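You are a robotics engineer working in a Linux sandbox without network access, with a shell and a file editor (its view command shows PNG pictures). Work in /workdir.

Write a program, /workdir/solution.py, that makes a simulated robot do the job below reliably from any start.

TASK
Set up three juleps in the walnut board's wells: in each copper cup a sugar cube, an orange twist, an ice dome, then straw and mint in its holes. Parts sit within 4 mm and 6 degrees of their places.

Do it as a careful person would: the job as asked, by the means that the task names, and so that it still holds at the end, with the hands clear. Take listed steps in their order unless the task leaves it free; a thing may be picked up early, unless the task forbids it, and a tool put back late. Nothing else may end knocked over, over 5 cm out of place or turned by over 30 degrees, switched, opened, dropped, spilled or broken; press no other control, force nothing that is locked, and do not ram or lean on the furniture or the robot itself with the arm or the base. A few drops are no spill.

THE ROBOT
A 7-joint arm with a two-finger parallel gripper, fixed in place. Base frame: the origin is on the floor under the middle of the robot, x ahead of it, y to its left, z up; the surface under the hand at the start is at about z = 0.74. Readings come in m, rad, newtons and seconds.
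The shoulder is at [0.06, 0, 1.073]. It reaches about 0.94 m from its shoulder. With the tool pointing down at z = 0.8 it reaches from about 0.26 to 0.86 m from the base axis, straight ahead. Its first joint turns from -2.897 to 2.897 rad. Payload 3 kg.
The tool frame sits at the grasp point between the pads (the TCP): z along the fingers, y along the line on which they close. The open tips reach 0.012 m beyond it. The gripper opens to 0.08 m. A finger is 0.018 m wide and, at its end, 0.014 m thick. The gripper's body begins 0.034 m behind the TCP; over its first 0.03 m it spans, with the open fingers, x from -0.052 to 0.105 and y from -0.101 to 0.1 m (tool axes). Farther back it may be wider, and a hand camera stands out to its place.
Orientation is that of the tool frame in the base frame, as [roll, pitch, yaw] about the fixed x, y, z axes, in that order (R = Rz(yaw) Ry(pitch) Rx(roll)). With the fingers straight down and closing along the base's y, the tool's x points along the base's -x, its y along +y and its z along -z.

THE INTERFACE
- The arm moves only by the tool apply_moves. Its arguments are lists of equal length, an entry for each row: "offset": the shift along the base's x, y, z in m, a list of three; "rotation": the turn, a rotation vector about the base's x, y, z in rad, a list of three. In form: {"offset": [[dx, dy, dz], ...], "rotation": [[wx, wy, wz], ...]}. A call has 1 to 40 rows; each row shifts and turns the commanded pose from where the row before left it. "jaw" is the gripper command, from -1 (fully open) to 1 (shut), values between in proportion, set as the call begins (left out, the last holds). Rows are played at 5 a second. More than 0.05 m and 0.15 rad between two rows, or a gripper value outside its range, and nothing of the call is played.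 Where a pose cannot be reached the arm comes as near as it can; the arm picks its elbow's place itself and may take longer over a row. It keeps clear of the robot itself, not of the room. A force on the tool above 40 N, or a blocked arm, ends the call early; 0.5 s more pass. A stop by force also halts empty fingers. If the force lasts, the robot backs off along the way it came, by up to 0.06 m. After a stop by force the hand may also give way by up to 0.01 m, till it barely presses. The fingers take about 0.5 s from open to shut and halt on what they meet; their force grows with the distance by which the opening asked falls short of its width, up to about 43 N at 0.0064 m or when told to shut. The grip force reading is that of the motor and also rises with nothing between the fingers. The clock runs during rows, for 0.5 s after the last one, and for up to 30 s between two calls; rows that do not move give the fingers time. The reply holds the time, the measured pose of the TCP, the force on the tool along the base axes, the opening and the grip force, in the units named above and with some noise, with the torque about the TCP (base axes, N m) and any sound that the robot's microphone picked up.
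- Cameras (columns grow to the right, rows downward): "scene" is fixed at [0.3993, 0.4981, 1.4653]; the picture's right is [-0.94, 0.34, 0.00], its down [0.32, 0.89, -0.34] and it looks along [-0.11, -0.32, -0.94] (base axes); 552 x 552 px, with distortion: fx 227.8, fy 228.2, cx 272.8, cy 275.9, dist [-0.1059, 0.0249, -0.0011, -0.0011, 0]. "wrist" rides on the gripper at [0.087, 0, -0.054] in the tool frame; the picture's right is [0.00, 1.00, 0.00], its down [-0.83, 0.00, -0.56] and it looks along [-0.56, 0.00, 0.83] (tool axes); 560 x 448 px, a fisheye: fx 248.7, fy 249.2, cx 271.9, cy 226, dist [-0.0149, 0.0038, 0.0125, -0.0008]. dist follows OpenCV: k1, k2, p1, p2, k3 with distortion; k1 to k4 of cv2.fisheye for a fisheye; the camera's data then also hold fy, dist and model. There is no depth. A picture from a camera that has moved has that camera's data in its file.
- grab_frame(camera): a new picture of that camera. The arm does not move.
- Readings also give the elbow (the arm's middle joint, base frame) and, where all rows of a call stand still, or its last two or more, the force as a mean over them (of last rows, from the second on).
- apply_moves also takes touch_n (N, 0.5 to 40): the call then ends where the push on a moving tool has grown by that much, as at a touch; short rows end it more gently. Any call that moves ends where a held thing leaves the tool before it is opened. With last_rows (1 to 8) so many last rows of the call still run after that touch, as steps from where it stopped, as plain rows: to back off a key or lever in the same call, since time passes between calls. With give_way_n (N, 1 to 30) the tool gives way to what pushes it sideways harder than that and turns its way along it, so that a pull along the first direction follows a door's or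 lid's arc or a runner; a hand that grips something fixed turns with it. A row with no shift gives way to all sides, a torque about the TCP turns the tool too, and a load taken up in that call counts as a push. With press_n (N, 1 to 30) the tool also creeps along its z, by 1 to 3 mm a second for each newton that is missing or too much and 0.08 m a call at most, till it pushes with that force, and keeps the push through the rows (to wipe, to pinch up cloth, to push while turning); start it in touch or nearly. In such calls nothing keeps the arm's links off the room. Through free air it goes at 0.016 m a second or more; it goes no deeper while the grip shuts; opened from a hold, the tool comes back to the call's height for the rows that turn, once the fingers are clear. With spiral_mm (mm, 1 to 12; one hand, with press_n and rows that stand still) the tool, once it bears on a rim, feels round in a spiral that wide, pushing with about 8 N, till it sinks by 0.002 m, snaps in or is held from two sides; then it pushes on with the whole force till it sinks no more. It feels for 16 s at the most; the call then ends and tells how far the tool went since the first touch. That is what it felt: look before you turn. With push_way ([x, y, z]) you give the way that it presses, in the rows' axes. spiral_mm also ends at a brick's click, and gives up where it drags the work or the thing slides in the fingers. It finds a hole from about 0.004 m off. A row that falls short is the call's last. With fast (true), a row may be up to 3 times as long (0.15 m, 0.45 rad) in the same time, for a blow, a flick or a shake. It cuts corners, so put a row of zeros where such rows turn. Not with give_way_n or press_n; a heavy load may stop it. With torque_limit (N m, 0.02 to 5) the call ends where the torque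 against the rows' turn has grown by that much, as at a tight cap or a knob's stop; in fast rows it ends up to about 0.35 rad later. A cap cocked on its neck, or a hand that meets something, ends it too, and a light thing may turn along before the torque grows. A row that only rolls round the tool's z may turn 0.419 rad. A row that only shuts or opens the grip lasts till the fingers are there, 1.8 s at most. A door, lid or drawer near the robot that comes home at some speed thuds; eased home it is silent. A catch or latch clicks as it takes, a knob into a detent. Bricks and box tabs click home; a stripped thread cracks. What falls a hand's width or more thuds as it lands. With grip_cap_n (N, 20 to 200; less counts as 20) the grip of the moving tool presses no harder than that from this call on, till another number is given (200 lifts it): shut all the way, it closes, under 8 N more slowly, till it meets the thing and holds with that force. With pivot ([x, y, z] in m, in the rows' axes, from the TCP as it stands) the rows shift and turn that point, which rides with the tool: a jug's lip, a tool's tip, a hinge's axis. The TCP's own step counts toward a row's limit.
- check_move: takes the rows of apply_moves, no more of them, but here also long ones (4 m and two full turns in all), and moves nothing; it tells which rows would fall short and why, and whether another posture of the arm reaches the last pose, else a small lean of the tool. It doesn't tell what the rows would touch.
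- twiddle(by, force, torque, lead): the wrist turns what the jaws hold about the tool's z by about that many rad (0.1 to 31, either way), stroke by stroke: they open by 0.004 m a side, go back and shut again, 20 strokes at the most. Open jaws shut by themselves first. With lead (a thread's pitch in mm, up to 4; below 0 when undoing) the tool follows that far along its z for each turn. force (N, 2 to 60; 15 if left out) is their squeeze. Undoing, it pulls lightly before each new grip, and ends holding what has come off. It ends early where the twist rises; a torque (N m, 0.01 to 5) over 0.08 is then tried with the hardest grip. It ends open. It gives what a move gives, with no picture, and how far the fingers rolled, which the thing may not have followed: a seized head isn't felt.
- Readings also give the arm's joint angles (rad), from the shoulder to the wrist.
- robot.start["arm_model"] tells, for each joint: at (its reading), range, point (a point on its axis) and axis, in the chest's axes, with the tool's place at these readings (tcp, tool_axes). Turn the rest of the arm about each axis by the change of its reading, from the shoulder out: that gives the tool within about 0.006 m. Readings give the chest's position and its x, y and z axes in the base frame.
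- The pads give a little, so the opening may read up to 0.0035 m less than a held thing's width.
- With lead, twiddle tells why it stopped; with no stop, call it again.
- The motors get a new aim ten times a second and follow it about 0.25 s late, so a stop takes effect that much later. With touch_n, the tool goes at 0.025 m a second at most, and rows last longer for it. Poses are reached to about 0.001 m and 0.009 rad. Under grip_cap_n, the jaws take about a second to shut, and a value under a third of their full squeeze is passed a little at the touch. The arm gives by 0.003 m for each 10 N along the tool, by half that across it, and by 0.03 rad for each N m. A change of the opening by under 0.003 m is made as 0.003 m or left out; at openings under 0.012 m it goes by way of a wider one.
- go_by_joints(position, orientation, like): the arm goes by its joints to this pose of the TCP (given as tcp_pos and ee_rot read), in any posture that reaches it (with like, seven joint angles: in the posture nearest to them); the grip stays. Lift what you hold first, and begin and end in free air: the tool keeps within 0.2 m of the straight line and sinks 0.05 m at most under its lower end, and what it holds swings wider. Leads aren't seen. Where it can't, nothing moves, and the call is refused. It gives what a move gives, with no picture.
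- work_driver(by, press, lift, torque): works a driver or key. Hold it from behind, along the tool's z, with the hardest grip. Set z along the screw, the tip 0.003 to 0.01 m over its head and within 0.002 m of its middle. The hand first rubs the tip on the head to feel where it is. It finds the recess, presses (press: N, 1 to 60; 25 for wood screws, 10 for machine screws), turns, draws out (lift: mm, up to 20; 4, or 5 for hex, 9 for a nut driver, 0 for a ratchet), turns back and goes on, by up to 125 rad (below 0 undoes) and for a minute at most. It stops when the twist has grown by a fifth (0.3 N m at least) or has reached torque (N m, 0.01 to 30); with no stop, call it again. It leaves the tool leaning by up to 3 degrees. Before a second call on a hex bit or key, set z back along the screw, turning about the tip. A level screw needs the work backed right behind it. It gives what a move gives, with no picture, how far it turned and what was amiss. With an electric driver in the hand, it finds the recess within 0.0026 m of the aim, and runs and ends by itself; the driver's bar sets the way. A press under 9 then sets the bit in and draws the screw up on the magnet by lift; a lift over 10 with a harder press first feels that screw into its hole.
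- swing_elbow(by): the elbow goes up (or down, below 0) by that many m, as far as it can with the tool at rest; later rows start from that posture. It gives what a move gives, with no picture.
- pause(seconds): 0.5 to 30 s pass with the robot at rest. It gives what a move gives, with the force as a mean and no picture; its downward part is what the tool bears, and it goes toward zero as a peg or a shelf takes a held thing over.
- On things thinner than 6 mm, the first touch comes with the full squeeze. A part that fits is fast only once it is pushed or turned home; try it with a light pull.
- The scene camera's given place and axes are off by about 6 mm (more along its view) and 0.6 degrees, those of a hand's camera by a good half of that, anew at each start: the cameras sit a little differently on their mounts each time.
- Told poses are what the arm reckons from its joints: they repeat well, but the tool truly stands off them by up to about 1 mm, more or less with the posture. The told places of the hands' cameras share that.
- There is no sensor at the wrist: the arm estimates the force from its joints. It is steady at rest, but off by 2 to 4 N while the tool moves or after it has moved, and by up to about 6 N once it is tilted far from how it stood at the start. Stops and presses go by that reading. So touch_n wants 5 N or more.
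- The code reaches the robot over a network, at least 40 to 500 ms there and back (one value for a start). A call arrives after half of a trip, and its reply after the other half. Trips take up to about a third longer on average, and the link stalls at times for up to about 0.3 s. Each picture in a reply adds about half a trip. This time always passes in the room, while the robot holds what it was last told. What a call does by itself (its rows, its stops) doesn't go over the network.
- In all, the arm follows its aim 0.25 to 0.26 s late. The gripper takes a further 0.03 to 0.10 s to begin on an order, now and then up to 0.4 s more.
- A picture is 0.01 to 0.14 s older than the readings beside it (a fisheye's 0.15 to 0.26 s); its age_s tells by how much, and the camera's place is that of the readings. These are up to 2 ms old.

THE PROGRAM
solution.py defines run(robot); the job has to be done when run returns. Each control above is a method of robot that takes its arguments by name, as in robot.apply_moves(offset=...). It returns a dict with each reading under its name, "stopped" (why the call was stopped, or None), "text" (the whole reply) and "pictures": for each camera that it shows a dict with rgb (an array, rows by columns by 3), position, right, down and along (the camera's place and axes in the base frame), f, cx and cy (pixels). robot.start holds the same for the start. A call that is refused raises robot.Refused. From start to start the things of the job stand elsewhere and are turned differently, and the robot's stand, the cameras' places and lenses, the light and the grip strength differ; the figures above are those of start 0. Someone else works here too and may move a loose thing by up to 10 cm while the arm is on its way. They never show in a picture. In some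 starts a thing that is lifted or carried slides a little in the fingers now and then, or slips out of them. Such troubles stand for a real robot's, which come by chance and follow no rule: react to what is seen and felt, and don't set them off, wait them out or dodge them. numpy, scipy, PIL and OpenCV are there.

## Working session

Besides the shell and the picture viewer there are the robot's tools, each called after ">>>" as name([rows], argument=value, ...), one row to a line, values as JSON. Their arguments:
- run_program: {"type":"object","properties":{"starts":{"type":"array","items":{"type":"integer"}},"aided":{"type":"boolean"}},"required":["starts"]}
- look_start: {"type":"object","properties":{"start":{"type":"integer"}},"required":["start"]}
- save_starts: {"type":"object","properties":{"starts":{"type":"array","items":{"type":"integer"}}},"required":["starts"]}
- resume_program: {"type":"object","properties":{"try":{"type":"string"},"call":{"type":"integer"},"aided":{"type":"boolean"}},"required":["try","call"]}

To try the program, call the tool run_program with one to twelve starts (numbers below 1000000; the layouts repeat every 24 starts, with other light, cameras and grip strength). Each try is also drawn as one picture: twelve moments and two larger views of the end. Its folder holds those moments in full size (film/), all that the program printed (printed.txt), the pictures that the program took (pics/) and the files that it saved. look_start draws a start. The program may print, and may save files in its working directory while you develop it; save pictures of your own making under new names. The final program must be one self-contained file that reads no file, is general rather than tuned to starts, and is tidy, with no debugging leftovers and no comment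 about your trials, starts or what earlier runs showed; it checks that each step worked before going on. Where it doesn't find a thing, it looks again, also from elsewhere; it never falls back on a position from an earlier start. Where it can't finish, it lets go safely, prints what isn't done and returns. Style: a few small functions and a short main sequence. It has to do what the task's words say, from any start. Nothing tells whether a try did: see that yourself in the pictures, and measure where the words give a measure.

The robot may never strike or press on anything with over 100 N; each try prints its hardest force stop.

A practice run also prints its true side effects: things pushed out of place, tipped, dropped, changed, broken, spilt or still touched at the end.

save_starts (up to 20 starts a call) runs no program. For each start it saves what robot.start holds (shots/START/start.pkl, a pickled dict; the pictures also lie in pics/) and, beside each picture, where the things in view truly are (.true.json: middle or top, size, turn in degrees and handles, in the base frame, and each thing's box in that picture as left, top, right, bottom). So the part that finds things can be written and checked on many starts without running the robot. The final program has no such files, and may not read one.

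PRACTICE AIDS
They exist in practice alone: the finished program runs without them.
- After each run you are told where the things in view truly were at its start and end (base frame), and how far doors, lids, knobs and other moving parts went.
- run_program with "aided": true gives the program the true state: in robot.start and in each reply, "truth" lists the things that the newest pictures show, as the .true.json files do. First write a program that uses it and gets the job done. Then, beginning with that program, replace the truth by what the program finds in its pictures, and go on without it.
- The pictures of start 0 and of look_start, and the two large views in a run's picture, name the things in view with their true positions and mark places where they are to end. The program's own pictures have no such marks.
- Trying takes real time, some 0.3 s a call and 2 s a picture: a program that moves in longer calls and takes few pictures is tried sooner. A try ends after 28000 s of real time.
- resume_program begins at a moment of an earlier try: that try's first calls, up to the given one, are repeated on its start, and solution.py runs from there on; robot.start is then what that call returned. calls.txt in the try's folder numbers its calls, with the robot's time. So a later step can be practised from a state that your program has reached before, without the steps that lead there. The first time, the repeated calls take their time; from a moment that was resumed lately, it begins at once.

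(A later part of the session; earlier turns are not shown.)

```bash
cd /workdir && cat exp/log.py exp/h.py exp/d1.py exp/m4.py dev.py; cat t13.py
```

```text
# ---------------------------------------------------------------- development log
import pickle, sys, traceback, time
np.set_printoptions(linewidth=200, suppress=True, precision=1)
LOG = dict(frames=[], events=[], calls=[], tag=[], truth={})
_out = open('log.txt', 'w')
def say(*a):
    _print('%4d %6.1f' % (len(LOG['calls']), LOG['calls'][-1]['time_s'] if LOG['calls'] else 0), *a, file=_out, flush=True)
_print = print
def print(*a):
    say('PRINT', *a)
NAMES = {'copper cup': 'cup', 'sugar cube': 'cube', 'orange twist': 'twist', 'ice dome': 'dome', 'straw': 'straw', 'mint stalk': 'mint', 'walnut board': 'board'}
def true_of(part, at=None):
    at = part.middle if at is None else at
    T = [t for t in LOG.get('T', []) if NAMES[part.kind.name] in t['name'] and 'block' not in t['name']]
    return min(T, key=lambda t: np.linalg.norm(t['centre'] - at), default=None)
def versus(part):
    t = true_of(part)
    if t is None: return 'no truth'
    return 'true-est %s yaw %.0f tilt %d' % ((t['centre'] - part.middle) * 1e3, np.degrees(wrap(np.radians(t['yaw']) - part.yaw, 2 * np.pi / part.kind.turns)), t['tilt'])
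class Spy:
    def __init__(s, robot): s.r = robot; s.start = robot.start; s.Refused = robot.Refused
    def __getattr__(s, name):
        f = getattr(s.r, name)
        def call(**k):
            r = f(**k)
            LOG['calls'].append({**{q: r.get(q) for q in ('time_s', 'tcp_pos', 'ee_rot', 'contact_force', 'grip_width', 'finger_force', 'stopped', 'joint angles', 'sound')}, 'name': name, 'tag': '/'.join(LOG['tag'])})
            if r.get('time_s') is None: LOG['calls'][-1]['time_s'] = LOG['calls'][-2]['time_s']
            if name == 'grab_frame': LOG['T'] = r.get('truth', [])
            if r.get('stopped'): say('STOP', '/'.join(LOG['tag']), r['stopped'][:150], r.get('contact_force'), r.get('tcp_pos'))
            if r.get('sound'): say('SOUND', r['sound'])
            return r
        return call
def traced(name, after=None, owner=None):
    f = getattr(owner, name) if owner else globals()[name]
    def g(*a, **k):
        LOG['tag'].append(name)
        try: r = f(*a, **k)
        finally: LOG['tag'].pop()
        if after: after(r, *a, **k)
        return r
    setattr(owner, name, g) if owner else globals().__setitem__(name, g)
def _frame(r, hand):
    rec = dict(call=len(LOG['calls']), p=hand.pose.p, R=hand.pose.R, width=hand.width, tag='/'.join(LOG['tag']), truth=LOG['T'], step=LOG.get('step'),
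               load=hand.load and hand.load.kind.name, held=hand.load and tuple(hand.held), cam={k: v for k, v in r[0].items() if k != 'rgb'})
    LOG['frames'].append(rec); LOG['mount'], LOG['white'] = hand.mount, hand.white
    if hand.load:
        q = Part(hand.load.kind, [0, 0, 0]); q.pose = hand.pose @ hand.held; t = true_of(q)
        if t: say('   held', rec['tag'], 'off', (t['centre'] - q.middle) @ hand.pose.R * 1e3, 'tilt %d/%.0f' % (t['tilt'], np.degrees(np.arccos(min(q.way[2], 1)))), 'yaw %.0f' % np.degrees(wrap(np.radians(t['yaw']) - q.yaw, 2 * np.pi / q.kind.turns)), 'w %.1f f %.1f' % (hand.width * 1e3, hand.squeeze), 'level', turn_vector(q.pose.R @ turn(-q.yaw * UP))[:2] * 1e3 if q.way[2] > 0.99 else '')
def _inspect(r, counter, kind, well):
    seat = counter.seat(kind, well); q = Part(kind, seat.p, bearing(seat.R[:, 0]))
    say('   inspect', kind.name, well, 'TRUE vs seat:', versus(q), '| seen', r and ('foot %s mid %s yaw %.1f tilt %.1f q %.2f' % ((r.foot - seat.p) @ seat.R * 1e3, (r.middle - q.middle) @ seat.R * 1e3, np.degrees(wrap(r.yaw - q.yaw, 2 * np.pi / kind.turns)), np.degrees(np.arccos(r.way[2])), r.quality)))
    LOG['events'].append(('inspect', len(LOG['frames']), kind.name, well, tuple(seat), true_of(q)))
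def _survey(c, hand):
    say('survey mount', hand.mount * 1e3, [(NAMES[k.name], sum(p.kind is k for p in c.loose)) for k in KINDS[1:]], 'board %.0f' % np.degrees(wrap(c.board.yaw - c.far + np.pi / 2)))
    LOG['counter'] = c
traced('frame', _frame, Hand)
traced('survey', _survey)
traced('inspect', _inspect)
traced('look_closely', lambda r, c, part, *a: say('   close', versus(part)))
traced('plan', lambda r, c, part, *a, **k: say('   plan', part.middle * 1e3, '%.1f' % r[0], '' if r[1] is None else 'tilt %.2f' % np.arccos(-r[1].R[2, 2])))
traced('settle', lambda r, h, pose, *a, **k: r or say('   unsettled', '/'.join(LOG['tag']), (pose.p - h.pose.p) * 1e3, turn_vector(pose.R @ h.pose.R.T) * 1e3), Hand)
for _n in ('take', 'put', 'stand_up'): traced(_n)
_fit = fit
def fit(counter, kind, well):
    LOG['step'] = (kind.name, well); say('FIT', kind.name, well); return _fit(counter, kind, well)
_run = run
def run(robot):
    t = time.time()
    try: _run(Spy(robot))
    except Exception: say(traceback.format_exc()); _print('CRASH')
    say('END real %.0f' % (time.time() - t))
    c = LOG.pop('counter', None)
    if c: LOG.update(middle=c.middle, far=c.far, fixed=c.hand.relief.fixed)
    LOG['start'] = {k: v for k, v in robot.start.items() if k != 'pictures'}
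    pickle.dump(LOG, open('log.pkl', 'wb'))

import pickle
np.set_printoptions(linewidth=200,suppress=True,precision=1)
MODEL={'at': [-0.09425, -0.4304, -0.02548, 2.53771, -0.01169, 1.03481, -0.11153], 'range': [[-2.86234, 2.86234], [-1.72788, 1.72788], [-2.86234, 2.86234], [0.10472, 3.03687], [-2.86234, 2.86234], [-0.57596, 3.12414], [-3.64774, 2.07694]], 'point': [[0.06, 0.0, 0.0], [0.06, 0.0, 0.0], [-0.0713, 0.0124, 0.2872], [0.0031, 0.0033, 0.3216], [0.3729, -0.039, 0.1962], [0.3729, -0.039, 0.1962], [0.4603, -0.0487, 0.0891]], 'axis': [[0.0, 0.0, 1.0], [0.094, 0.9956, 0.0], [-0.4154, 0.0392, 0.9088], [0.1171, 0.9931, 0.0107], [0.8541, -0.0952, -0.5113], [0.1112, 0.9938, 0.0006], [-0.0006, 0.0006, -1.0]], 'slides': [False, False, False, False, False, False, False], 'tcp': [0.4603, -0.0487, -0.0109], 'tool_axes': [[-1.0, -0.0001, 0.0006], [-0.0001, 1.0, 0.0006], [-0.0006, 0.0006, -1.0]]}
def resumed(robot):
    keep=robot.start['ee_rot']; robot.start['arm_model']=MODEL; robot.start['ee_rot']=[3.141,0,-3.141]
    h=Hand(robot); robot.start['ee_rot']=keep; h.read(robot.start); h.aim=h.pose
    return h
def truth_near(robot,name,p):
    T=[t for t in robot.grab_frame(camera='wrist')['truth'] if name in t['name'] and apart(t['centre'],p)<0.03]
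    return T[0] if T else None

import pickle,time
np.set_printoptions(linewidth=200,suppress=True,precision=1)
class Rig:
    def __init__(s,robot):
        s.robot=robot; s.a=Arm(robot); s.T={}; s.pairs=[]; s.rng=np.random.default_rng(0); s.truth=robot.start['truth']; s.out=[]
    def pic(s):
        r=s.robot.grab_frame(camera='wrist'); f=r['pictures']['wrist']; s.now=r['truth']
        C=Rotation.from_matrix(np.array([f['right'],f['down'],f['along']]).T).as_matrix()
        s.pairs.append((s.a.pose.R,C)); return C
    def fit(s):
        M=Rotation.from_matrix([T.T@C for T,C in s.pairs]).mean().as_matrix()
        d=np.array([turn_vector(T@M@C.T) for T,C in s.pairs])
        x=np.linalg.lstsq(np.vstack([np.c_[T,np.eye(3)] for T,C in s.pairs]),d.ravel(),rcond=1e-2)[0]
        s.M=M.T@turn(x[:3]); s.delta=x[3:]
    def cal(s):
        for k in range(16):
            s.a.move(Pose(np.array([0.45,0.25,1.0]),facing(-1.2+k*0.3)@turn(s.rng.uniform(-0.05,0.05,3))),); s.a.move(s.a.aim); s.pic()
        s.fit(); print('delta',s.delta*1e3,'M',turn_vector(s.M)*1e3)
    def fine(s): return s.pic()@s.M
    def level(s,R,tol,most=80):
        a=s.a; n=0; goal=Pose(a.aim.p,turn(s.delta)@R)
        for k in range(most):
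            w=0.03*heading(s.rng.uniform(0,6.3))
            a.move(Pose(goal.p,turn(w)@goal.R),goal)
            rough=turn_vector(a.pose.R@goal.R.T)[:2]
            if np.hypot(*rough)<tol+0.0012:
                n+=1; e=turn_vector(R.T@s.fine())
                if np.hypot(*e[:2])<tol: break
        return k+1,n,e*1e3
    def drop(s,kind,t,cup,off,tol):
        a=s.a; c=np.array(t['centre']); yaw=np.radians(t['yaw'])+np.pi/2
        az=a.joints.azimuth(c); yaw=az+wrap(yaw-az-0.5,np.pi)+0.5
        G=Pose(at_height(c,COUNTER+FLOOR+kind.grip),facing(yaw))
        a.open(kind.opening); a.move(Pose(at_height(a.aim.p,0.95),a.aim.R),Pose(at_height(G.p,0.95),G.R),G.shifted(0.02*UP)); a.move(G,stride=0.01); a.move(a.aim)
        R0=s.fine(); a.open(kind.pinch); a.move(a.aim); R1=s.fine()
        pitch=turn_vector(facing(yaw).T@R1)[1]
        spot=np.array(cup['centre'])+off*heading(yaw)
        E=Pose(at_height(spot,COUNTER+CUP_HEIGHT+FINGERTIP+0.002),facing(yaw)@turn([0,pitch,0]))
        a.move(Pose(at_height(a.aim.p,0.95),a.aim.R),Pose(at_height(E.p,0.95),a.aim.R),Pose(E.p+0.02*UP,a.aim.R)); a.move(Pose(E.p,a.aim.R),stride=0.01)
        k,n,e=s.level(E.R,tol); at=a.pose.p
        a.open(kind.width+0.005); e2=turn_vector(E.R.T@s.fine())*1e3
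        a.move(a.aim.shifted(0.1*UP-0.08*heading(yaw))); s.pic()
        u=min((q for q in s.now if q['name']==t['name']),key=lambda q:np.linalg.norm(np.array(q['centre'])-at_height(spot,0.75)))
        print(kind.name[:6],'pick',turn_vector(facing(yaw).T@R0)[:2]*1e3,turn_vector(facing(yaw).T@R1)[:2]*1e3,'tries',k,n,'err',e[:2],e2[:2],'delta',(s.delta@E.R)[:2]*1e3,
              '=> off',(np.array(u['centre'])-at_height(at,0.7515))@E.R*1e3,'yaw',round(np.degrees(wrap(np.radians(u['yaw']-t['yaw'])))),'tilt',u['tilt'],flush=True)
def run(robot):
    t0=time.time(); s=Rig(robot); s.cal()
    of=lambda n:[t for t in s.truth if n in t['name']]
    cups=[c for c in of('julep cup') if s.a.joints.solve(Pose(at_height(c['centre'],0.95),facing(s.a.joints.azimuth(np.array(c['centre']))))) is not None]
    for kind,name,off in ((CUBE,'cube',-0.009),(TWIST,'twist',0.0095)):
        for t,cup in zip(of(name),cups):
            s.drop(kind,t,cup,off,0.0006); s.fit()
    print('real',time.time()-t0,time.time()%10000)
def run(robot):
    h=resumed(robot); h.open(0.045); h.move(Pose(at_height(h.aim.p,1.05),h.aim.R))
    h.mount=np.array([-0.0009,-0.002,0.0044,-0.0028,-0.0006,-0.0028]); h.white=np.array([238.,209,186])
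    seat=Pose(np.array([0.5598,0.2187,0.819]),turn(np.radians(-88)*UP)); S=seat.inverse()
    def tr(tag):
        t=truth_near(robot,'mint',seat.p); print('   ',tag,t and (S(t['centre'])[:2]*1e3,t['tilt'],t['yaw']))
    def see():
        h.open(0.06)
        M=fit_planted(MINT,[h.look(seat.p+0.205*UP-0.1*heading(y),y,0.3) for y in (-0.8,0.75,2.3)],seat.p)
        print('    seen foot',S(M.foot)[:2]*1e3,'mouth',S(M.pose(0.056*UP))[:2]*1e3,'tilt %.1f q %.2f'%(np.degrees(np.arccos(M.way[2])),M.quality)); return M
    M=see()
    for foot,mouth,dz in TRIALS:
        if M.quality<0.6: break
        print(foot,mouth,dz)
        g=grasp_on(MINT,0,np.pi/2-M.yaw); G=M.pose@g
        h.open(0.042); h.move(Pose(at_height(h.aim.p,1.0),h.aim.R),G.backed(0.06)); h.move(G.backed(0.01)); h.move(G); h.move(G)
        h.grip(M,g)
        f=seat(np.r_[foot,0]*1e-3); way=unit(seat(np.r_[mouth,56]*1e-3)-f); now=h.pose@h.held
        goal=Pose(f,turn(swing(now.R[:,2],way))@now.R)@h.held.inverse()
        h.move(h.aim.shifted(0.003*UP)); h.move(goal.shifted(0.003*UP),stride=0.004); h.move(h.aim)
        h.move(h.aim.shifted(f+dz*1e-3*UP-(h.pose@h.held).p)); h.move(h.aim)
        now=h.pose@h.held; print('    est foot',S(now.p)*1e3,'mouth',S(now(0.056*UP))[:2]*1e3,'w %.1f f %.1f'%(h.width*1e3,h.squeeze)); tr('held')
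        h.load=None; h.open(0.042); tr('open'); h.move(h.aim.backed(0.05),stride=0.015); robot.pause(seconds=3); M=see(); tr('end')
TRIALS=[((0,0),(-2.3,0),0),((0,0),(0,2.3),0),((0,0),(0,-2.3),0),((0,0),(2.3,0),0),((-1.2,0),(-2.3,0),0),((0,1.2),(0,2.3),0),((0,-1.2),(0,-2.3),0),((0,0),(0,0),0),((0,0),(0,0),-1),((0,0),(0,0),1)]
import glob,pickle,time,sys
exec(''.join(open(f).read() for f in sorted(glob.glob('/workdir/src/*.py'))))
COUNTER=0.74
def loadset(s,mount=None):
    d=pickle.load(open(f'/workdir/data/s{s}.pkl','rb'))
    if mount is None:
        try: mount=pickle.load(open('/workdir/data/mounts.pkl','rb'))[s]
        except Exception: mount=np.zeros(6)
    white=white_of([v['pic'] for v in d['views']])
    P=[Picture(v['pic'],Pose(v['p'],v['R']),v['width'],mount,white) for v in d['views']]
    return P,d
def truth(d,name): return [t for t in d['truth'] if name in t['name']]
def save(f,im): cv2.imwrite('/workdir/v/'+f,np.clip(im,0,255).astype(np.uint8)[...,::-1] if im.ndim==3 else np.clip(im,0,255).astype(np.uint8))
def tile(ims,cols):
    ims=list(ims)
    while len(ims)%cols: ims.append(np.zeros_like(ims[0]))
    return np.vstack([np.hstack(ims[i:i+cols]) for i in range(0,len(ims),cols)])
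np.set_printoptions(linewidth=170,suppress=True,precision=2)
from dev import *
import os
def scene(s):
    f=f'/workdir/data/scene{s}.pkl'
    if os.path.exists(f): d=pickle.load(open(f,'rb'))
    else:
        P,d0=loadset(s); o,n=d0['o'],d0['n']; mid=o-0.1*heading(n)-0.03*heading(n+np.pi/2)
        parts=[(k.name,f.pose.p,f.pose.R) for k in KINDS for f in find(k,P[7:],mid,0.45)[:3]]
        d=dict(o=o,n=n,parts=parts,points=surfaces(P[7:]),start={k:v for k,v in d0['start'].items() if k!='pictures'}); pickle.dump(d,open(f,'wb'))
    parts=[]
    for name,p,R in d['parts']:
        q=Part([k for k in KINDS if k.name==name][0],p); q.pose=Pose(p,R); parts.append(q)
    return d,parts
if __name__=='__main__':
  for s in map(int,sys.argv[1:]):
    d,parts=scene(s); o,n=d['o'],d['n']; K=Kinematics(d['start']); t=time.time()
    rel=Relief(with_cards(d['points'],o,heading(n)),parts,o); pl=Planner(K,rel)
    board=parts[0].face(n-np.pi/2); loose=parts[1:]; placed=[]; J=[{} for _ in range(3)]; print(s)
    if abs(wrap(board.yaw-n+np.pi/2))>1.05: board.face(n)
    for kind,ks in [(k,(2,1,0)) for k in KINDS[1:5]]+[(kd,(k,)) for k in (2,1,0) for kd in (STRAW,MINT)]:
        txt=''
        for k in ks:
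            host={CUP.name:board,STRAW.name:J[k].get(DOME.name),MINT.name:J[k].get(DOME.name)}.get(kind.name) or J[k][CUP.name]
            seat=host.pose@Pose(np.array(kind.seat)+(kind is CUP)*np.array([(k-1)*WELL_PITCH,0,0]),np.eye(3))
            opts=[]
            for p in loose:
                if p.kind is kind:
                    if kind.turns in(2,4): p.face(n-np.pi/2)
                    others=[board]+[q for q in loose+placed if q is not p]
                    opts.append((*pl.grasp(p,seat,others,[q for q in others if q is not host or kind in (CUP,STRAW,MINT)]),p))
            if not opts: continue
            c,g,spin,p=min(opts,key=lambda x:x[0]); loose.remove(p)
            if g is None:
                txt+=' | NONE at %s'%np.round([(p.middle-o)@heading(n+np.pi/2),(p.middle-o)@heading(n)],2)
                if kind is MINT:
                    rel.stand([board]+loose+placed); c,a=pl.best(crown_grasps(p),0.042); txt+=' crown %.1f yaw %.0f lean %.2f'%(c,np.degrees(wrap(K.split(a)[1]-n)),np.linalg.norm(K.split(a)[0]))
                    txt+=' puts '+str([round(float(pl.best([release_pose(kind,seat,grasp_on(kind,gr,y)) for y in np.arange(24)*np.pi/12],parting(kind))[0]),1) for gr in kind.tilts])
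            else:
                a=p.pose@g; b=seat.spun(spin)@g
                txt+=' | %.1f tilt %.2f pick yaw %.0f put yaw %.0f'%(c,np.arccos(-g.R[2,2])*-np.sign(g.R[2,0]),np.degrees(wrap(K.split(a)[1]-n)),np.degrees(wrap(K.split(b)[1]-board.yaw-np.pi/2)))
            p.pose=seat; placed.append(p); J[k][kind.name]=p
        print('  %-12s'%kind.name,txt)
    print('  %.0fs'%(time.time()-t))
```

View /workdir/start0/pics/000_scene.png

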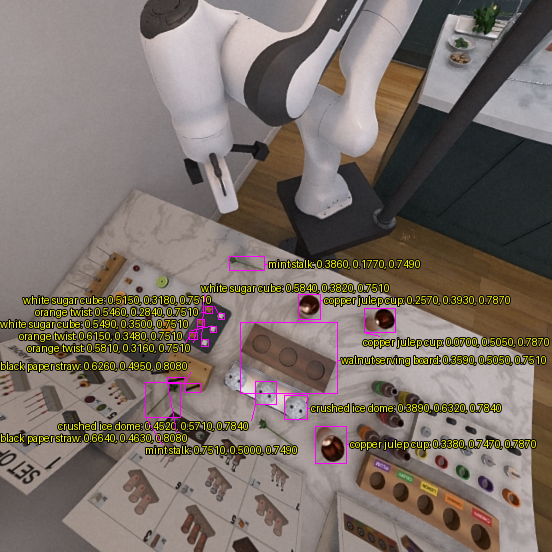

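```bash
cd /workdir && ls runs | tail -30; ls runs/028_start48 runs/028_start48/pics | head -30; cut -c1-210 runs/028_start48/log.txt | head -150; cat vv.py
```

```text
014_start5
014_start7
014_start8
015_start18
016_start18
017_start18
018_start18
019_start51
019_start57
019_start64
019_start70
020_start16
021_start17
022_start17
023_start17
024_start17
025_start17
026_start17
027_start48
027_start65
028_start48
029_start48
030_start48
031_start48
032_start48
033_start11
033_start17
033_start8
034_start48
035_start17
runs/028_start48:
calls.txt
film
film.png
log.pkl
log.txt
pics
printed.txt
solution.py

runs/028_start48/pics:
000_scene.json
000_scene.png
000_wrist.json
000_wrist.png
003_wrist.json
003_wrist.png
007_wrist.json
007_wrist.png
010_wrist.json
010_wrist.png
014_wrist.json
014_wrist.png
017_wrist.json
017_wrist.png
021_wrist.json
021_wrist.png
024_wrist.json
024_wrist.png
028_wrist.json
 114  103.5 survey mount [ 1.9  1.2 -1.8  4.8  1.1 -1.2] [('cup', 3), ('cube', 3), ('twist', 3), ('dome', 3), ('straw', 3), ('mint', 3)] board -1
 114  103.5 FIT copper cup 2
 114  103.5    plan [257.  393.  787.1] 0.1 tilt 0.00
 114  103.5    plan [ 70.2 504.9 786.5] 0.0 tilt 0.00
 114  103.5    plan [338.2 747.  786.5] 0.1 tilt 0.00
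 124  138.1    close true-est [-0.5 -0.3 -1.1] yaw 2 tilt 0
 136  150.1    held put off [0.6 0.  0.8] tilt 0/0 yaw 2 w 57.6 f 16.9 level [-0.4  0. ]
 139  154.4    held put off [0.6 0.2 0.4] tilt 0/0 yaw 2 w 57.6 f 16.7 level [ 1.1 -1.1]
 143  158.1    unsettled put [-0.2 -0.9 -0.5] [ 5.4 -1.2  1.3]
 145  159.0    held put off [ 0.4 -0.4 -0. ] tilt 0/0 yaw 2 w 57.6 f 17.1 level [-4.  -0.2]
 156  169.2    inspect copper cup 2 TRUE vs seat: true-est [-0.5  0.6 -0.5] yaw 2 tilt 0 | seen foot [-0.5  0.6 -0.2] mid [-0.5  0.6 -0.2] yaw 0.6 tilt 0.0 q 0.94
 156  169.2 FIT copper cup 1
 156  169.2    plan [257.  393.  787.1] 0.1 tilt 0.00
 156  169.2    plan [338.2 747.  786.5] 0.1 tilt 0.00
 166  183.0    close true-est [-0.3 -0.2  0.3] yaw 1 tilt 0
 177  193.4    unsettled take [-0.2 -0.2 -0.2] [-0.4 -0.1  0.2]
 182  198.0    held put off [ 1.2 -0.3 -0.8] tilt 1/0 yaw 1 w 59.2 f 16.4 level [0.4 0.1]
 185  202.8    held put off [ 1.2 -0.2 -0.9] tilt 1/0 yaw 2 w 59.2 f 16.8 level [2.5 0.3]
 191  207.8    unsettled put [-0.3 -0.2  0.7] [-2.5 -0.3 -0.7]
 192  208.8    unsettled put [-0.4 -0.3  0.2] [-2.5 -0.3 -0.7]
 194  209.8    held put off [ 1.2 -0.7 -0.9] tilt 1/0 yaw 2 w 59.2 f 17.1 level [2.5 0.3]
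 205  219.0    inspect copper cup 1 TRUE vs seat: true-est [-0.9  0.7 -0.5] yaw 2 tilt 0 | seen foot [-0.6 -0.2 -0.5] mid [-0.6 -0.2 -0.5] yaw 0.6 tilt 0.0 q 0.94
 205  219.0 FIT copper cup 0
 205  219.0    plan [257.  393.  787.1] 0.1 tilt 0.00
 215  229.6    close true-est [ 0.   0.3 -0.9] yaw 1 tilt 0
 229  243.9    held put off [0.2 0.7 0.7] tilt 0/0 yaw 1 w 59.2 f 16.9 level [3.1 1.8]
 232  249.1    held put off [ 0.5 -0.5  0.7] tilt 0/0 yaw 1 w 59.2 f 16.7 level [ 2.5 -2.6]
 237  253.9 STOP put stopped in row 1: the force on the tool changed by as much as was asked; the commanded pose now lies on the row's line, as far along as the tool got [1.0, -0.5, 0.4] [0.2982, 0.5688, 0.8345
 237  253.9    unsettled put [-0.1 -0.3 -0.6] [-3.9  4.   1.3]
 239  254.9    held put off [ 0.7 -0.1  0.1] tilt 0/0 yaw 1 w 59.2 f 16.4 level [ 3.9 -4. ]
 250  264.5    inspect copper cup 0 TRUE vs seat: true-est [-0.4  0.8 -0.5] yaw 1 tilt 0 | seen foot [-0.8  0.4 -0.2] mid [-0.8  0.4 -0.2] yaw 0.6 tilt 0.0 q 0.98
 250  264.5 FIT sugar cube 2
 250  264.5    plan [515.1 317.8 750.9] 2.7 tilt 0.00
 250  264.5    plan [584.  381.8 750.9] 4.9 tilt 0.00
 250  264.5    plan [549.6 349.9 750.8] 2.6 tilt 0.00
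 260  280.0    close true-est [-0.5  0.5 -0.2] yaw -0 tilt 0
 271  292.1    held put off [ 0.3  0.7 -0.9] tilt 0/0 yaw 0 w 14.4 f 20.3 level [-0.3 -0.3]
 274  295.8    held put off [-0.2  0.3  0.2] tilt 0/0 yaw 1 w 14.4 f 20.2 level [-8.2  0.4]
 280  300.7    unsettled put [ 0.2 -0.1  0.4] [ 0.5  4.7 -2.1]
 306  321.4    unsettled put [ 0.5 -0.5 -0.1] [-6.8  1.8 -4.1]
 308  322.4    held put off [-0.1  1.  -0.2] tilt 0/0 yaw 0 w 14.4 f 20.7 level [ 6.1 -1. ]
 319  330.9    inspect sugar cube 2 TRUE vs seat: true-est [ 1.9 16.2  5.7] yaw -16 tilt 138 | seen None
 319  330.9 FIT sugar cube 1
 319  330.9    plan [515.1 317.8 750.9] 0.0 tilt 0.00
 319  330.9    plan [584.  381.8 750.9] 4.9 tilt 0.00
 329  342.5    close true-est [-0.1  0.4 -0.6] yaw 0 tilt 0
 340  355.6    held put off [-0.3 -0.1  0.3] tilt 0/0 yaw -1 w 14.4 f 20.6 level [-0.4  0.4]
 343  359.7    held put off [-0.5  0.1 -0.5] tilt 0/0 yaw 0 w 14.4 f 20.8 level [ 2.5 -4. ]
 372  383.0    unsettled put [0.5 0.5 0.5] [1.  3.2 2.7]
 374  383.9    held put off [-0.6  0.2 -0.1] tilt 0/0 yaw -0 w 14.4 f 20.6 level [-1.  -3.2]
 385  392.7    inspect sugar cube 1 TRUE vs seat: true-est [13.1 13.7  0. ] yaw -0 tilt 0 | seen None
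 385  392.7 FIT sugar cube 0
 385  392.7    plan [584.  381.8 750.9] 4.9 tilt 0.00
 395  404.6    close true-est [-0.   0.5 -0.3] yaw -0 tilt 0
 406  418.1    unsettled take [-0.3  0.4 -0.1] [ 5.3  0.9 -4.9]
 411  422.5    held put off [-0.5  0.5 -0.5] tilt 0/0 yaw 0 w 14.4 f 16.6 level [-1.9 -3. ]
 414  427.0    held put off [-0.2  0.4  0.1] tilt 0/0 yaw 0 w 14.4 f 16.6 level [-2.4  1.9]
 444  451.1    unsettled put [-0.1 -0.2  0.1] [1.8 0.4 2.9]
 446  452.1    held put off [ 0.5  0.6 -0.3] tilt 0/0 yaw 1 w 14.4 f 16.6 level [-1.8 -0.4]
 457  460.8    inspect sugar cube 0 TRUE vs seat: true-est [-0.7  3.3 -0.3] yaw -0 tilt 0 | seen None
 457  460.8 FIT orange twist 2
 457  460.8    plan [546.2 284.4 751. ] 3.0 tilt 0.00
 457  460.8    plan [581.1 316.4 751. ] 3.0 tilt 0.00
 457  460.8    plan [615.5 348.7 751. ] 3.0 tilt 0.00
 467  472.9    close true-est [-0.2 -0.1  0. ] yaw 1 tilt 0
 478  484.6    unsettled take [-0.5  0.2 -0.9] [ 0.5 -4.1  5.1]
 483  489.4    held put off [ 2.  -0.2 -0.4] tilt 0/0 yaw 0 w 14.0 f 18.5 level [ 5.9 -6.4]
 486  493.3    held put off [ 1.5  0.5 -0.5] tilt 1/0 yaw -0 w 14.0 f 18.9 level [3.3 3.8]
 492  498.2    unsettled put [-0.5  0.6 -0.3] [-2.5 -4.6 -1.7]
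 518  518.7    unsettled put [-0.1  0.1 -0. ] [ 3.9 -1.2  1.3]
 520  519.7    held put off [ 1.9 -0.1 -0.2] tilt 0/0 yaw -0 w 14.0 f 18.8 level [-3.9  1.2]
 531  528.4    inspect orange twist 2 TRUE vs seat: true-est [  4.7 -12.7   5.2] yaw -6 tilt 90 | seen None
 531  528.4 FIT orange twist 1
 531  528.4    plan [581.1 316.4 751. ] 3.0 tilt 0.00
 531  528.4    plan [615.5 348.7 751. ] 3.0 tilt 0.00
 541  537.2    close true-est [ 2.  -1.6  0. ] yaw 179 tilt 0
 553  554.4    held put off [ 2.6 -0.1 -0.2] tilt 0/0 yaw -180 w 14.0 f 18.5 level [ 1.1 -1.1]
 556  561.8    held put off [ 4.  -0.3 -0.5] tilt 0/0 yaw 180 w 14.0 f 18.6 level [2.5 0.3]
 562  566.6    unsettled put [ 0.1  0.4 -0.1] [ 2.5  7.5 -8.7]
 580  580.7    held put off [3.5 0.  0.3] tilt 0/0 yaw 180 w 14.0 f 19.1 level [ 1.1 -1.1]
 591  589.5    inspect orange twist 1 TRUE vs seat: true-est [-1.1  2.8 15.5] yaw -168 tilt 60 | seen None
 591  589.5 FIT orange twist 0
 591  589.5    plan [615.5 348.7 751. ] 2.8 tilt 0.00
 601  598.6    close true-est [0.1 0.2 0. ] yaw -2 tilt 0
 612  611.1    unsettled take [ 1.7 -0.5  2.1] [ 7.2 -3.2 -2.1]
 617  615.8    held put off [ 2.2  0.2 -0.1] tilt 0/1 yaw -0 w 14.0 f 18.9 level [-5.4  6.9]
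 620  620.5    held put off [ 2.1  0.5 -0.2] tilt 0/0 yaw 0 w 14.0 f 18.9 level [1.7 3.9]
 626  625.3    unsettled put [-0.2  0.4 -0.2] [-1.7 -3.9 -2.7]
 646  640.6    held put off [ 3.   0.  -0.2] tilt 0/0 yaw -0 w 14.0 f 18.9 level [ 0.4 -0.4]
 657  649.2    inspect orange twist 0 TRUE vs seat: true-est [0.1 0.3 0.2] yaw 4 tilt 0 | seen None
 657  649.2 FIT ice dome 2
 657  649.2    plan [515.6 509.6 783.6] 0.2 tilt 0.00
 657  649.2    plan [389.2 632.2 783.6] 0.5 tilt 0.15
 657  649.2    plan [452.4 570.9 783.5] 0.7 tilt 0.00
 667  659.4    close true-est [-63.4  61.7   0.3] yaw 0 tilt 0
 678  671.1    unsettled take [ 0.3 -0.4 -0.2] [-4.4  5.3  0.9]
 683  675.7    held put off [77.  43.7 49. ] tilt 0/0 yaw 1 w 57.2 f 20.3 level [ 3.5 -0.9]
 686  679.0    held put off [  7.  132.8 121.6] tilt 0/0 yaw 1 w 57.2 f 20.8 level [ 3.5 -1. ]
 690  684.0    unsettled put [-0.2  0.2 -0.7] [-3.5  1.  -2.1]
 692  685.0    held put off [  5.2 131.2  61.1] tilt 0/0 yaw 2 w 57.2 f 20.5 level [ 3.5 -1. ]
 703  695.4    inspect ice dome 2 TRUE vs seat: true-est [ 30.4 127.9 -52.8] yaw 2 tilt 0 | seen foot [ 0.3  0.3 -0.1] mid [ 0.3  0.3 -0.1] yaw 0.2 tilt 0.0 q 1.00
 703  695.4 FIT ice dome 1
 703  695.4    plan [389.2 632.2 783.6] 0.5 tilt 0.15
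 703  695.4    plan [452.4 570.9 783.5] 0.6 tilt 0.00
 713  711.2    close true-est [-0.4  0.1  0.8] yaw 0 tilt 0
 726  725.1    held put off [-0.4 -0.1 -0.8] tilt 0/0 yaw 0 w 57.2 f 20.3 level [-0.9 -3.4]
 729  728.7    held put off [-0.  -0.4 -1. ] tilt 0/0 yaw 1 w 57.2 f 20.5 level [ 1.9 -4.2]
 735  733.6    unsettled put [-0.6 -0.2 -0.1] [ 1.  -4.   0.6]
 736  736.1    unsettled put [-0.1  0.1 -0.1] [-0.9  8.  -0. ]
 738  737.3    held put off [-0.6 -0.5 -0.7] tilt 0/0 yaw -0 w 57.2 f 20.5 level [ 0.8 -8. ]
 749  747.9    inspect ice dome 1 TRUE vs seat: true-est [-0.3 -0.6  0.5] yaw -0 tilt 0 | seen foot [ 0.3 -0.2  0.4] mid [ 0.3 -0.2  0.4] yaw -0.0 tilt 0.0 q 1.00
 749  747.9 FIT ice dome 0
 749  747.9    plan [452.4 570.9 783.5] 0.4 tilt 0.00
 759  757.1    close true-est [-0.5  0.4  0.4] yaw 0 tilt 0
 770  768.5    unsettled take [0.3 0.1 0.2] [ 1.5 -2.   3.2]
 775  773.5    held put off [ 0.4 -0.9  0.9] tilt 0/0 yaw 15 w 55.6 f 21.5 level [ 1.5 -6.2]
 778  777.3    held put off [-0.3  0.1  0.3] tilt 0/0 yaw 15 w 55.6 f 21.1 level [-0.2 -0.6]
 784  782.2    unsettled put [ 0.  -0.5 -0.1] [-0.1 -0.4 -1.9]
 785  784.6    unsettled put [ 0.5 -0.   0.5] [-0.1 -0.4 -3.9]
 787  785.6    held put off [ 0.  -1.   0.4] tilt 0/0 yaw 16 w 55.6 f 21.8 level [0.1 0.4]
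 798  796.0    inspect ice dome 0 TRUE vs seat: true-est [-1.2 -0.   0.2] yaw 16 tilt 0 | seen foot [ 0.  -0.  -0.2] mid [ 0.  -0.  -0.2] yaw 15.4 tilt 0.0 q 1.00
 798  796.0 FIT straw 2
 798  796.0    plan [626.4 494.6 808.2] 0.0 tilt 0.00
 798  796.0    plan [702.7 429.7 808.2] 0.0 tilt 0.00
 798  796.0    plan [664.4 462.4 808.2] 0.0 tilt 0.00
 817  822.0 PRINT a straw has been moved
 817  822.0    plan [664.4 462.4 808.2] 0.0 tilt 0.00
 817  822.0    plan [701.7 429.7 808.2] 0.0 tilt 0.00
 836  840.4 PRINT a straw has been moved
 836  840.4    plan [626.  495.  808.2] 0.0 tilt 0.00
 836  840.4    plan [701.3 429.5 808.2] 0.0 tilt 0.00
 836  840.4    plan [664.3 462.2 808.2] 0.0 tilt 0.00
 846  851.6    close true-est [ 0.2  0.2 -0.2] yaw 5 tilt 0
 857  863.5    unsettled take [ 0.2  0.  -0.1] [-5.  -0.9 -1.6]
 859  865.8 PRINT the fingers missed a straw
 859  865.8    plan [625.8 494.8 808.2] 0.0 tilt 0.00
 859  865.8    plan [701.3 429.5 808.2] 0.0 tilt 0.00
 859  865.8    plan [664.3 462.2 808.2] 0.0 tilt 0.00
 869  877.7    close true-est [-1.6  0.   0.8] yaw 5 tilt 0
 880  889.7    unsettled take [ 0.2  0.1 -0.3] [-2.6  7.9  1.6]
 885  894.3    held put off [1.9 1.  0.3] tilt 0/1 yaw -6 w 6.8 f 2.3 level [ 0.6 14.9]
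 888  898.4    held put off [2.4 0.1 0.2] tilt 0/0 yaw -6 w 6.8 f 1.6 level [4.6 2.3]
 894  903.2    unsettled put [-0.3 -0.3  0.3] [ 3.5 -4.4  0.4]
 895  904.6 STOP put stopped in row 1: the force on the tool changed by as much as was asked; the commanded pose now lies on the row's line, as far along as the tool got [0.3, -0.8, -0.1] [0.4319, 0.4349, 0.985
 895  904.6    unsettled put [ -0.7  -0.4 -53.5] [ 3.5 -4.4  0.4]
 897  905.6    held put off [ 0.3  0.  -6.3] tilt 3/0 yaw -6 w 6.8 f 2.3 level [-3.5  4.4]
 912  926.3    inspect straw 2 TRUE vs seat: true-est [  -0.8  109.8 -121.9] yaw -7 tilt 100 | seen None
 912  926.3 FIT mint stalk 2
 912  926.3    plan [463.3 690.2 749.6] inf 
 912  926.3    plan [387.2 175.1 746.8] 1.8 tilt 1.10
import pickle,sys,cv2,numpy as np
d=pickle.load(open(f'runs/{sys.argv[1]}/views.pkl','rb')); ks=[int(k) for k in sys.argv[2].split(',')]
box=[int(v) for v in sys.argv[3].split(',')] if len(sys.argv)>3 else [0,0,560,448]; z=float(sys.argv[4]) if len(sys.argv)>4 else 1; cols=int(sys.argv[5]) if len(sys.argv)>5 else 2
ims=[]
for k in ks:
    im=cv2.resize(np.uint8(d['views'][k]['pic']['rgb'])[box[1]:box[3],box[0]:box[2]],None,fx=z,fy=z,interpolation=cv2.INTER_CUBIC); cv2.putText(im,str(k),(4,16),0,0.6,(255,255,0),2); ims.append(im)
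while len(ims)%cols: ims.append(ims[0]*0)
cv2.imwrite('v/a.png',np.vstack([np.hstack(ims[i:i+cols]) for i in range(0,len(ims),cols)])[...,::-1])
```

```bash
cd /workdir && for r in 033_start11 033_start17 033_start8; do echo $r; cut -c1-220 runs/$r/printed.txt; done; for r in 029 030 031 032 034; do echo == $r; ls runs/${r}_start48 | tr '\n' ' '; wc -l runs/${r}_start48/printed.txt; done; sed -n '/^def run(robot):$/,$p' runs/034_start48/solution.py | tail -32; head -50 runs/034_start48/printed.txt | cut -c1-200
```

```text
033_start11
delta [-0.3 -1.1  2.5] M [  468.2   466.9 -1517. ]
sugar  pick [1.7 1.8] [1.7 1.8] tries 1 1 err [0.4 0.2] [ 0.6 -0.1] delta [ 1.  -0.6] => off [-0.1 -0.2  0.5] yaw 0 tilt 0
sugar  pick [-1.8 -1.6] [-1.8 -1.5] tries 80 14 err [ 0.4 -0.5] [-1.7 -2.4] delta [ 1.1 -0.3] => off [ 29.9 114.2   0.5] yaw -7 tilt 0
sugar  pick [-2.8  0.9] [-3.   0.8] tries 12 3 err [0.1 0.3] [0.4 0.3] delta [ 1.2 -0.2] => off [ 1.5 -0.3  0.5] yaw 0 tilt 0
orange pick [-8.7 -0.4] [-1.9 -3.3] tries 36 5 err [ 0.4 -0.3] [ 0.2 -0.3] delta [ 1.  -0.6] => off [-160.4 -393.7    1. ] yaw 0 tilt 0
orange pick [ -8.2 -10.5] [ -2.2 -14.9] tries 9 7 err [0.2 0.4] [0.1 0.3] delta [ 1.1 -0.5] => off [ -74.9 -298.7    1.6] yaw -6 tilt 0
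orange pick [-7.5 -6. ] [  2.  -10.7] tries 2 1 err [-0.2 -0.6] [-0.1 -0.6] delta [ 1.1 -0.4] => off [  86.1 -460.1   -0.4] yaw -12 tilt 0
real 169.21495604515076 5008.2366824150085
033_start17
delta [ 0.3 -0.2 -1.5] M [  467.3   468.7 -1521.1]
sugar  pick [-4.8 -1.4] [-4.8 -1.5] tries 59 20 err [-0.2 -0.3] [-0.1 -0.3] delta [-0.3 -0.2] => off [1.6 0.3 0.5] yaw 0 tilt 0
sugar  pick [-0.1  2.8] [-0.1  2.8] tries 30 10 err [0.1 0. ] [-0.1 -0.1] delta [ 0.1 -0.2] => off [ 1.2 -0.1  0.5] yaw 0 tilt 0
sugar  pick [-2.8  2.4] [-2.8  2.4] tries 9 2 err [-0.1 -0.5] [-0.2 -0.5] delta [ 0.1 -0.1] => off [-9.4 -7.7  0.5] yaw -77 tilt 180
orange pick [ 8.4 -1. ] [ 10.2 -11.9] tries 3 1 err [ 0. -0.] [0.3 0.1] delta [ 0.1 -0.2] => off [ -48.2 -462.9    1.1] yaw 12 tilt 0
orange pick [-2.8  0.1] [-2.9  0.1] tries 80 4 err [ 1.9 -1.7] [-3.  -3.2] delta [ 0.1 -0.2] => off [  78.7   -1.  -187.5] yaw 0 tilt 0
orange pick [-5.8 -8.7] [ -4.8 -11.8] tries 70 8 err [ 0.3 -0.4] [ 0.1 -0.8] delta [ 0.1 -0.2] => off [  -3.2 -203.9   -1.5] yaw -93 tilt 115
real 330.48723006248474 5170.590804576874
033_start8
delta [-1.3 -0.4  5.1] M [  468.6   466.2 -1515.1]
sugar  pick [-1.7 -1.5] [-1.9 -1.4] tries 80 18 err [-0.6 -0.4] [-2.4 -2.9] delta [ 1.3 -0.4] => off [-5.1 -4.3  0.5] yaw -4 tilt 0
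sugar  pick [-2.1 -2.6] [-2.3 -2.5] tries 80 12 err [-0.9  1.6] [ 0.8 -4.5] delta [ 1.3 -0.1] => off [-14.1   0.3   0.5] yaw 0 tilt 0
sugar  pick [-7.2 -1.5] [ 1.3 -2.5] tries 47 8 err [-0.4  0.1] [-0.4  0.1] delta [ 1.3 -0. ] => off [ 0.  -0.1  0.5] yaw 0 tilt 0
orange pick [10.2 -7.9] [  6.6 -13.2] tries 73 26 err [ 0.  -0.5] [ 0.  -0.6] delta [ 1.2 -0.4] => off [-192.1 -344.9    3. ] yaw 2 tilt 0
orange pick [15.  -9.1] [ 12.6 -10.8] tries 43 10 err [-0.3 -0.1] [-0.1  0.1] delta [ 1.3 -0.4] => off [ -46.9 -347.7    1. ] yaw -4 tilt 0
orange pick [12.7 -4.5] [12.2 -5.5] tries 26 4 err [-0.4  0.1] [-0.4  0. ] delta [ 1.3 -0.3] => off [ 123.7 -505.7   -0.2] yaw 0 tilt 0
real 411.2509710788727 5251.474992275238
== 029
calls.txt film film.png pics printed.txt solution.py 57 runs/029_start48/printed.txt
== 030
calls.txt film film.png out.pkl pics printed.txt solution.py 60 runs/030_start48/printed.txt
== 031
calls.txt film film.png out.pkl pics printed.txt solution.py 37 runs/031_start48/printed.txt
== 032
calls.txt film film.png pics printed.txt solution.py 41 runs/032_start48/printed.txt
== 034
calls.txt film film.png out.pkl pics printed.txt solution.py 14 runs/034_start48/printed.txt
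def run(robot):
    hand = Hand(robot)
    counter = survey(hand)
    for kind in (CUP, CUBE, TWIST, DOME):
        for well in (2, 1, 0):
            fit(counter, kind, well)
    for well in (2, 1, 0):
        for kind in (STRAW, MINT):
            fit(counter, kind, well)
    hand.travel(Pose(at_height(counter.board.foot, 1.1), facing(counter.far)))
    hand.snap()

def run(robot):
    np.set_printoptions(linewidth=220,suppress=True,precision=1)
    a=Arm(robot)
    CAM=Rotation.from_matrix([[-0.00019, -0.82734, -0.5617], [1.0, -0.00053, 0.00045], [-0.00067, -0.5617, 0.82734]]).as_matrix()
    def fine():
        f=robot.grab_frame(camera='wrist')['pictures']['wrist']
        return Rotation.from_matrix(np.array([f['right'],f['down'],f['along']]).T).as_matrix()@CAM.T
    import pickle; out=[]
    for yaw in (0.9,0.1):
        P=Pose(np.array([0.415,0.437,0.98]),facing(yaw)); a.move(P); a.move(P)
        for ax in (0,1,2):
            for mag in ((0.014,0.022,0.05) if ax<2 else (0.1,)):
                E=[]
                for k in range(8):
                    w=P.R[:,ax]*mag*(1+0.03*k)*(-1)**(k//2)
                    robot.apply_moves(offset=[[0,0,0]]*2,rotation=[w.tolist(),(-w).tolist()]); E.append(turn_vector(P.R.T@fine())*1e3)
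                E=np.array(E); out.append((yaw,ax,mag,E)); print(yaw,'xyz'[ax],mag,E[:,0],E[:,1])
    pickle.dump(out,open('out.pkl','wb'))
0.9 x 0.014 [-1.8 -2.2 -2.5  0.1 -3.3 -3.4 -0.5 -0.9] [-0.3  0.   0.  -0.8 -0.5 -0.3 -0.9 -1.3]
0.9 x 0.022 [-0.2 -0.3 -2.  -2.6 -2.7 -2.9 -0.3 -4.1] [-1.6 -1.2 -0.9 -1.1 -1.3 -1.  -1.4 -1.6]
0.9 x 0.05 [ 0.9  1.2 -2.1 -3.2 -0.3  2.9 -5.  -0.9] [-1.6 -1.6 -1.9 -2.4 -2.6 -2.6 -5.3 -6. ]
0.9 y 0.014 [-1.  -0.9 -0.7 -0.5 -0.5 -0.7 -0.5 -0.3] [-1.6 -1.2 -1.9 -2.1 -2.3 -2.6 -3.2 -0.1]
0.9 y 0.022 [-0.6 -0.5 -0.2  0.3  0.4  0.7  0.8  0.9] [-2.3 -1.7 -3.3 -2.1 -2.2  1.  -0.7 -2. ]
0.9 y 0.05 [1.  1.1 1.2 1.2 1.3 1.6 1.9 2.2] [-1.2  2.4 -0.8  1.  -1.8 -2.  -1.8 -1.7]
0.9 z 0.1 [2.  2.1 1.8 1.9 1.8 1.8 1.8 2.1] [-1.9 -1.8 -1.7 -1.7 -1.7 -1.6 -1.4 -1.3]
0.1 x 0.014 [-1.5 -2.1 -2.2 -2.6 -2.8 -3.1  0.9  0.5] [1.8 1.3 1.4 1.7 1.7 1.3 1.1 1.2]
0.1 x 0.022 [-0.  -0.3 -0.5 -1.4 -1.3 -1.  -3.5 -4.1] [ 1.4  1.4 -0.9 -1.2 -0.6  0.2 -0.5 -0.8]
0.1 x 0.05 [ 2.7 -2.  -2.8 -1.5 -1.8 -2.  -3.9  2. ] [-2.4  1.  -1.  -0.1  4.5  3.8 -1.7 -0.9]
0.1 y 0.014 [ 1.6  1.2 -2.6 -2.7  3.8  3.3 -5.1 -1.4] [-0.7 -0.7 -3.5 -3.7  1.9  1.7 -1.1 -5.6]
0.1 y 0.022 [-3.5 -4.  -0.9 -1.8 -1.8 -2.7  2.  -4.7] [ 1.7  1.8 -2.7 -2.9  5.4  2.6 -0.3 -1.4]
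0.1 y 0.05 [-2.8  0.6 -0.8  2.9  0.6 -0.8 -0.2 -3.9] [ 1.2  3.3  2.1 -0.7  0.3 -1.2  2.3  3.2]
0.1 z 0.1 [-3.7 -3.6 -3.5 -3.4 -3.9 -3.5 -3.1 -3.2] [3.3 3.4 3.6 3.2 3.6 3.9 4.1 4.1]
```

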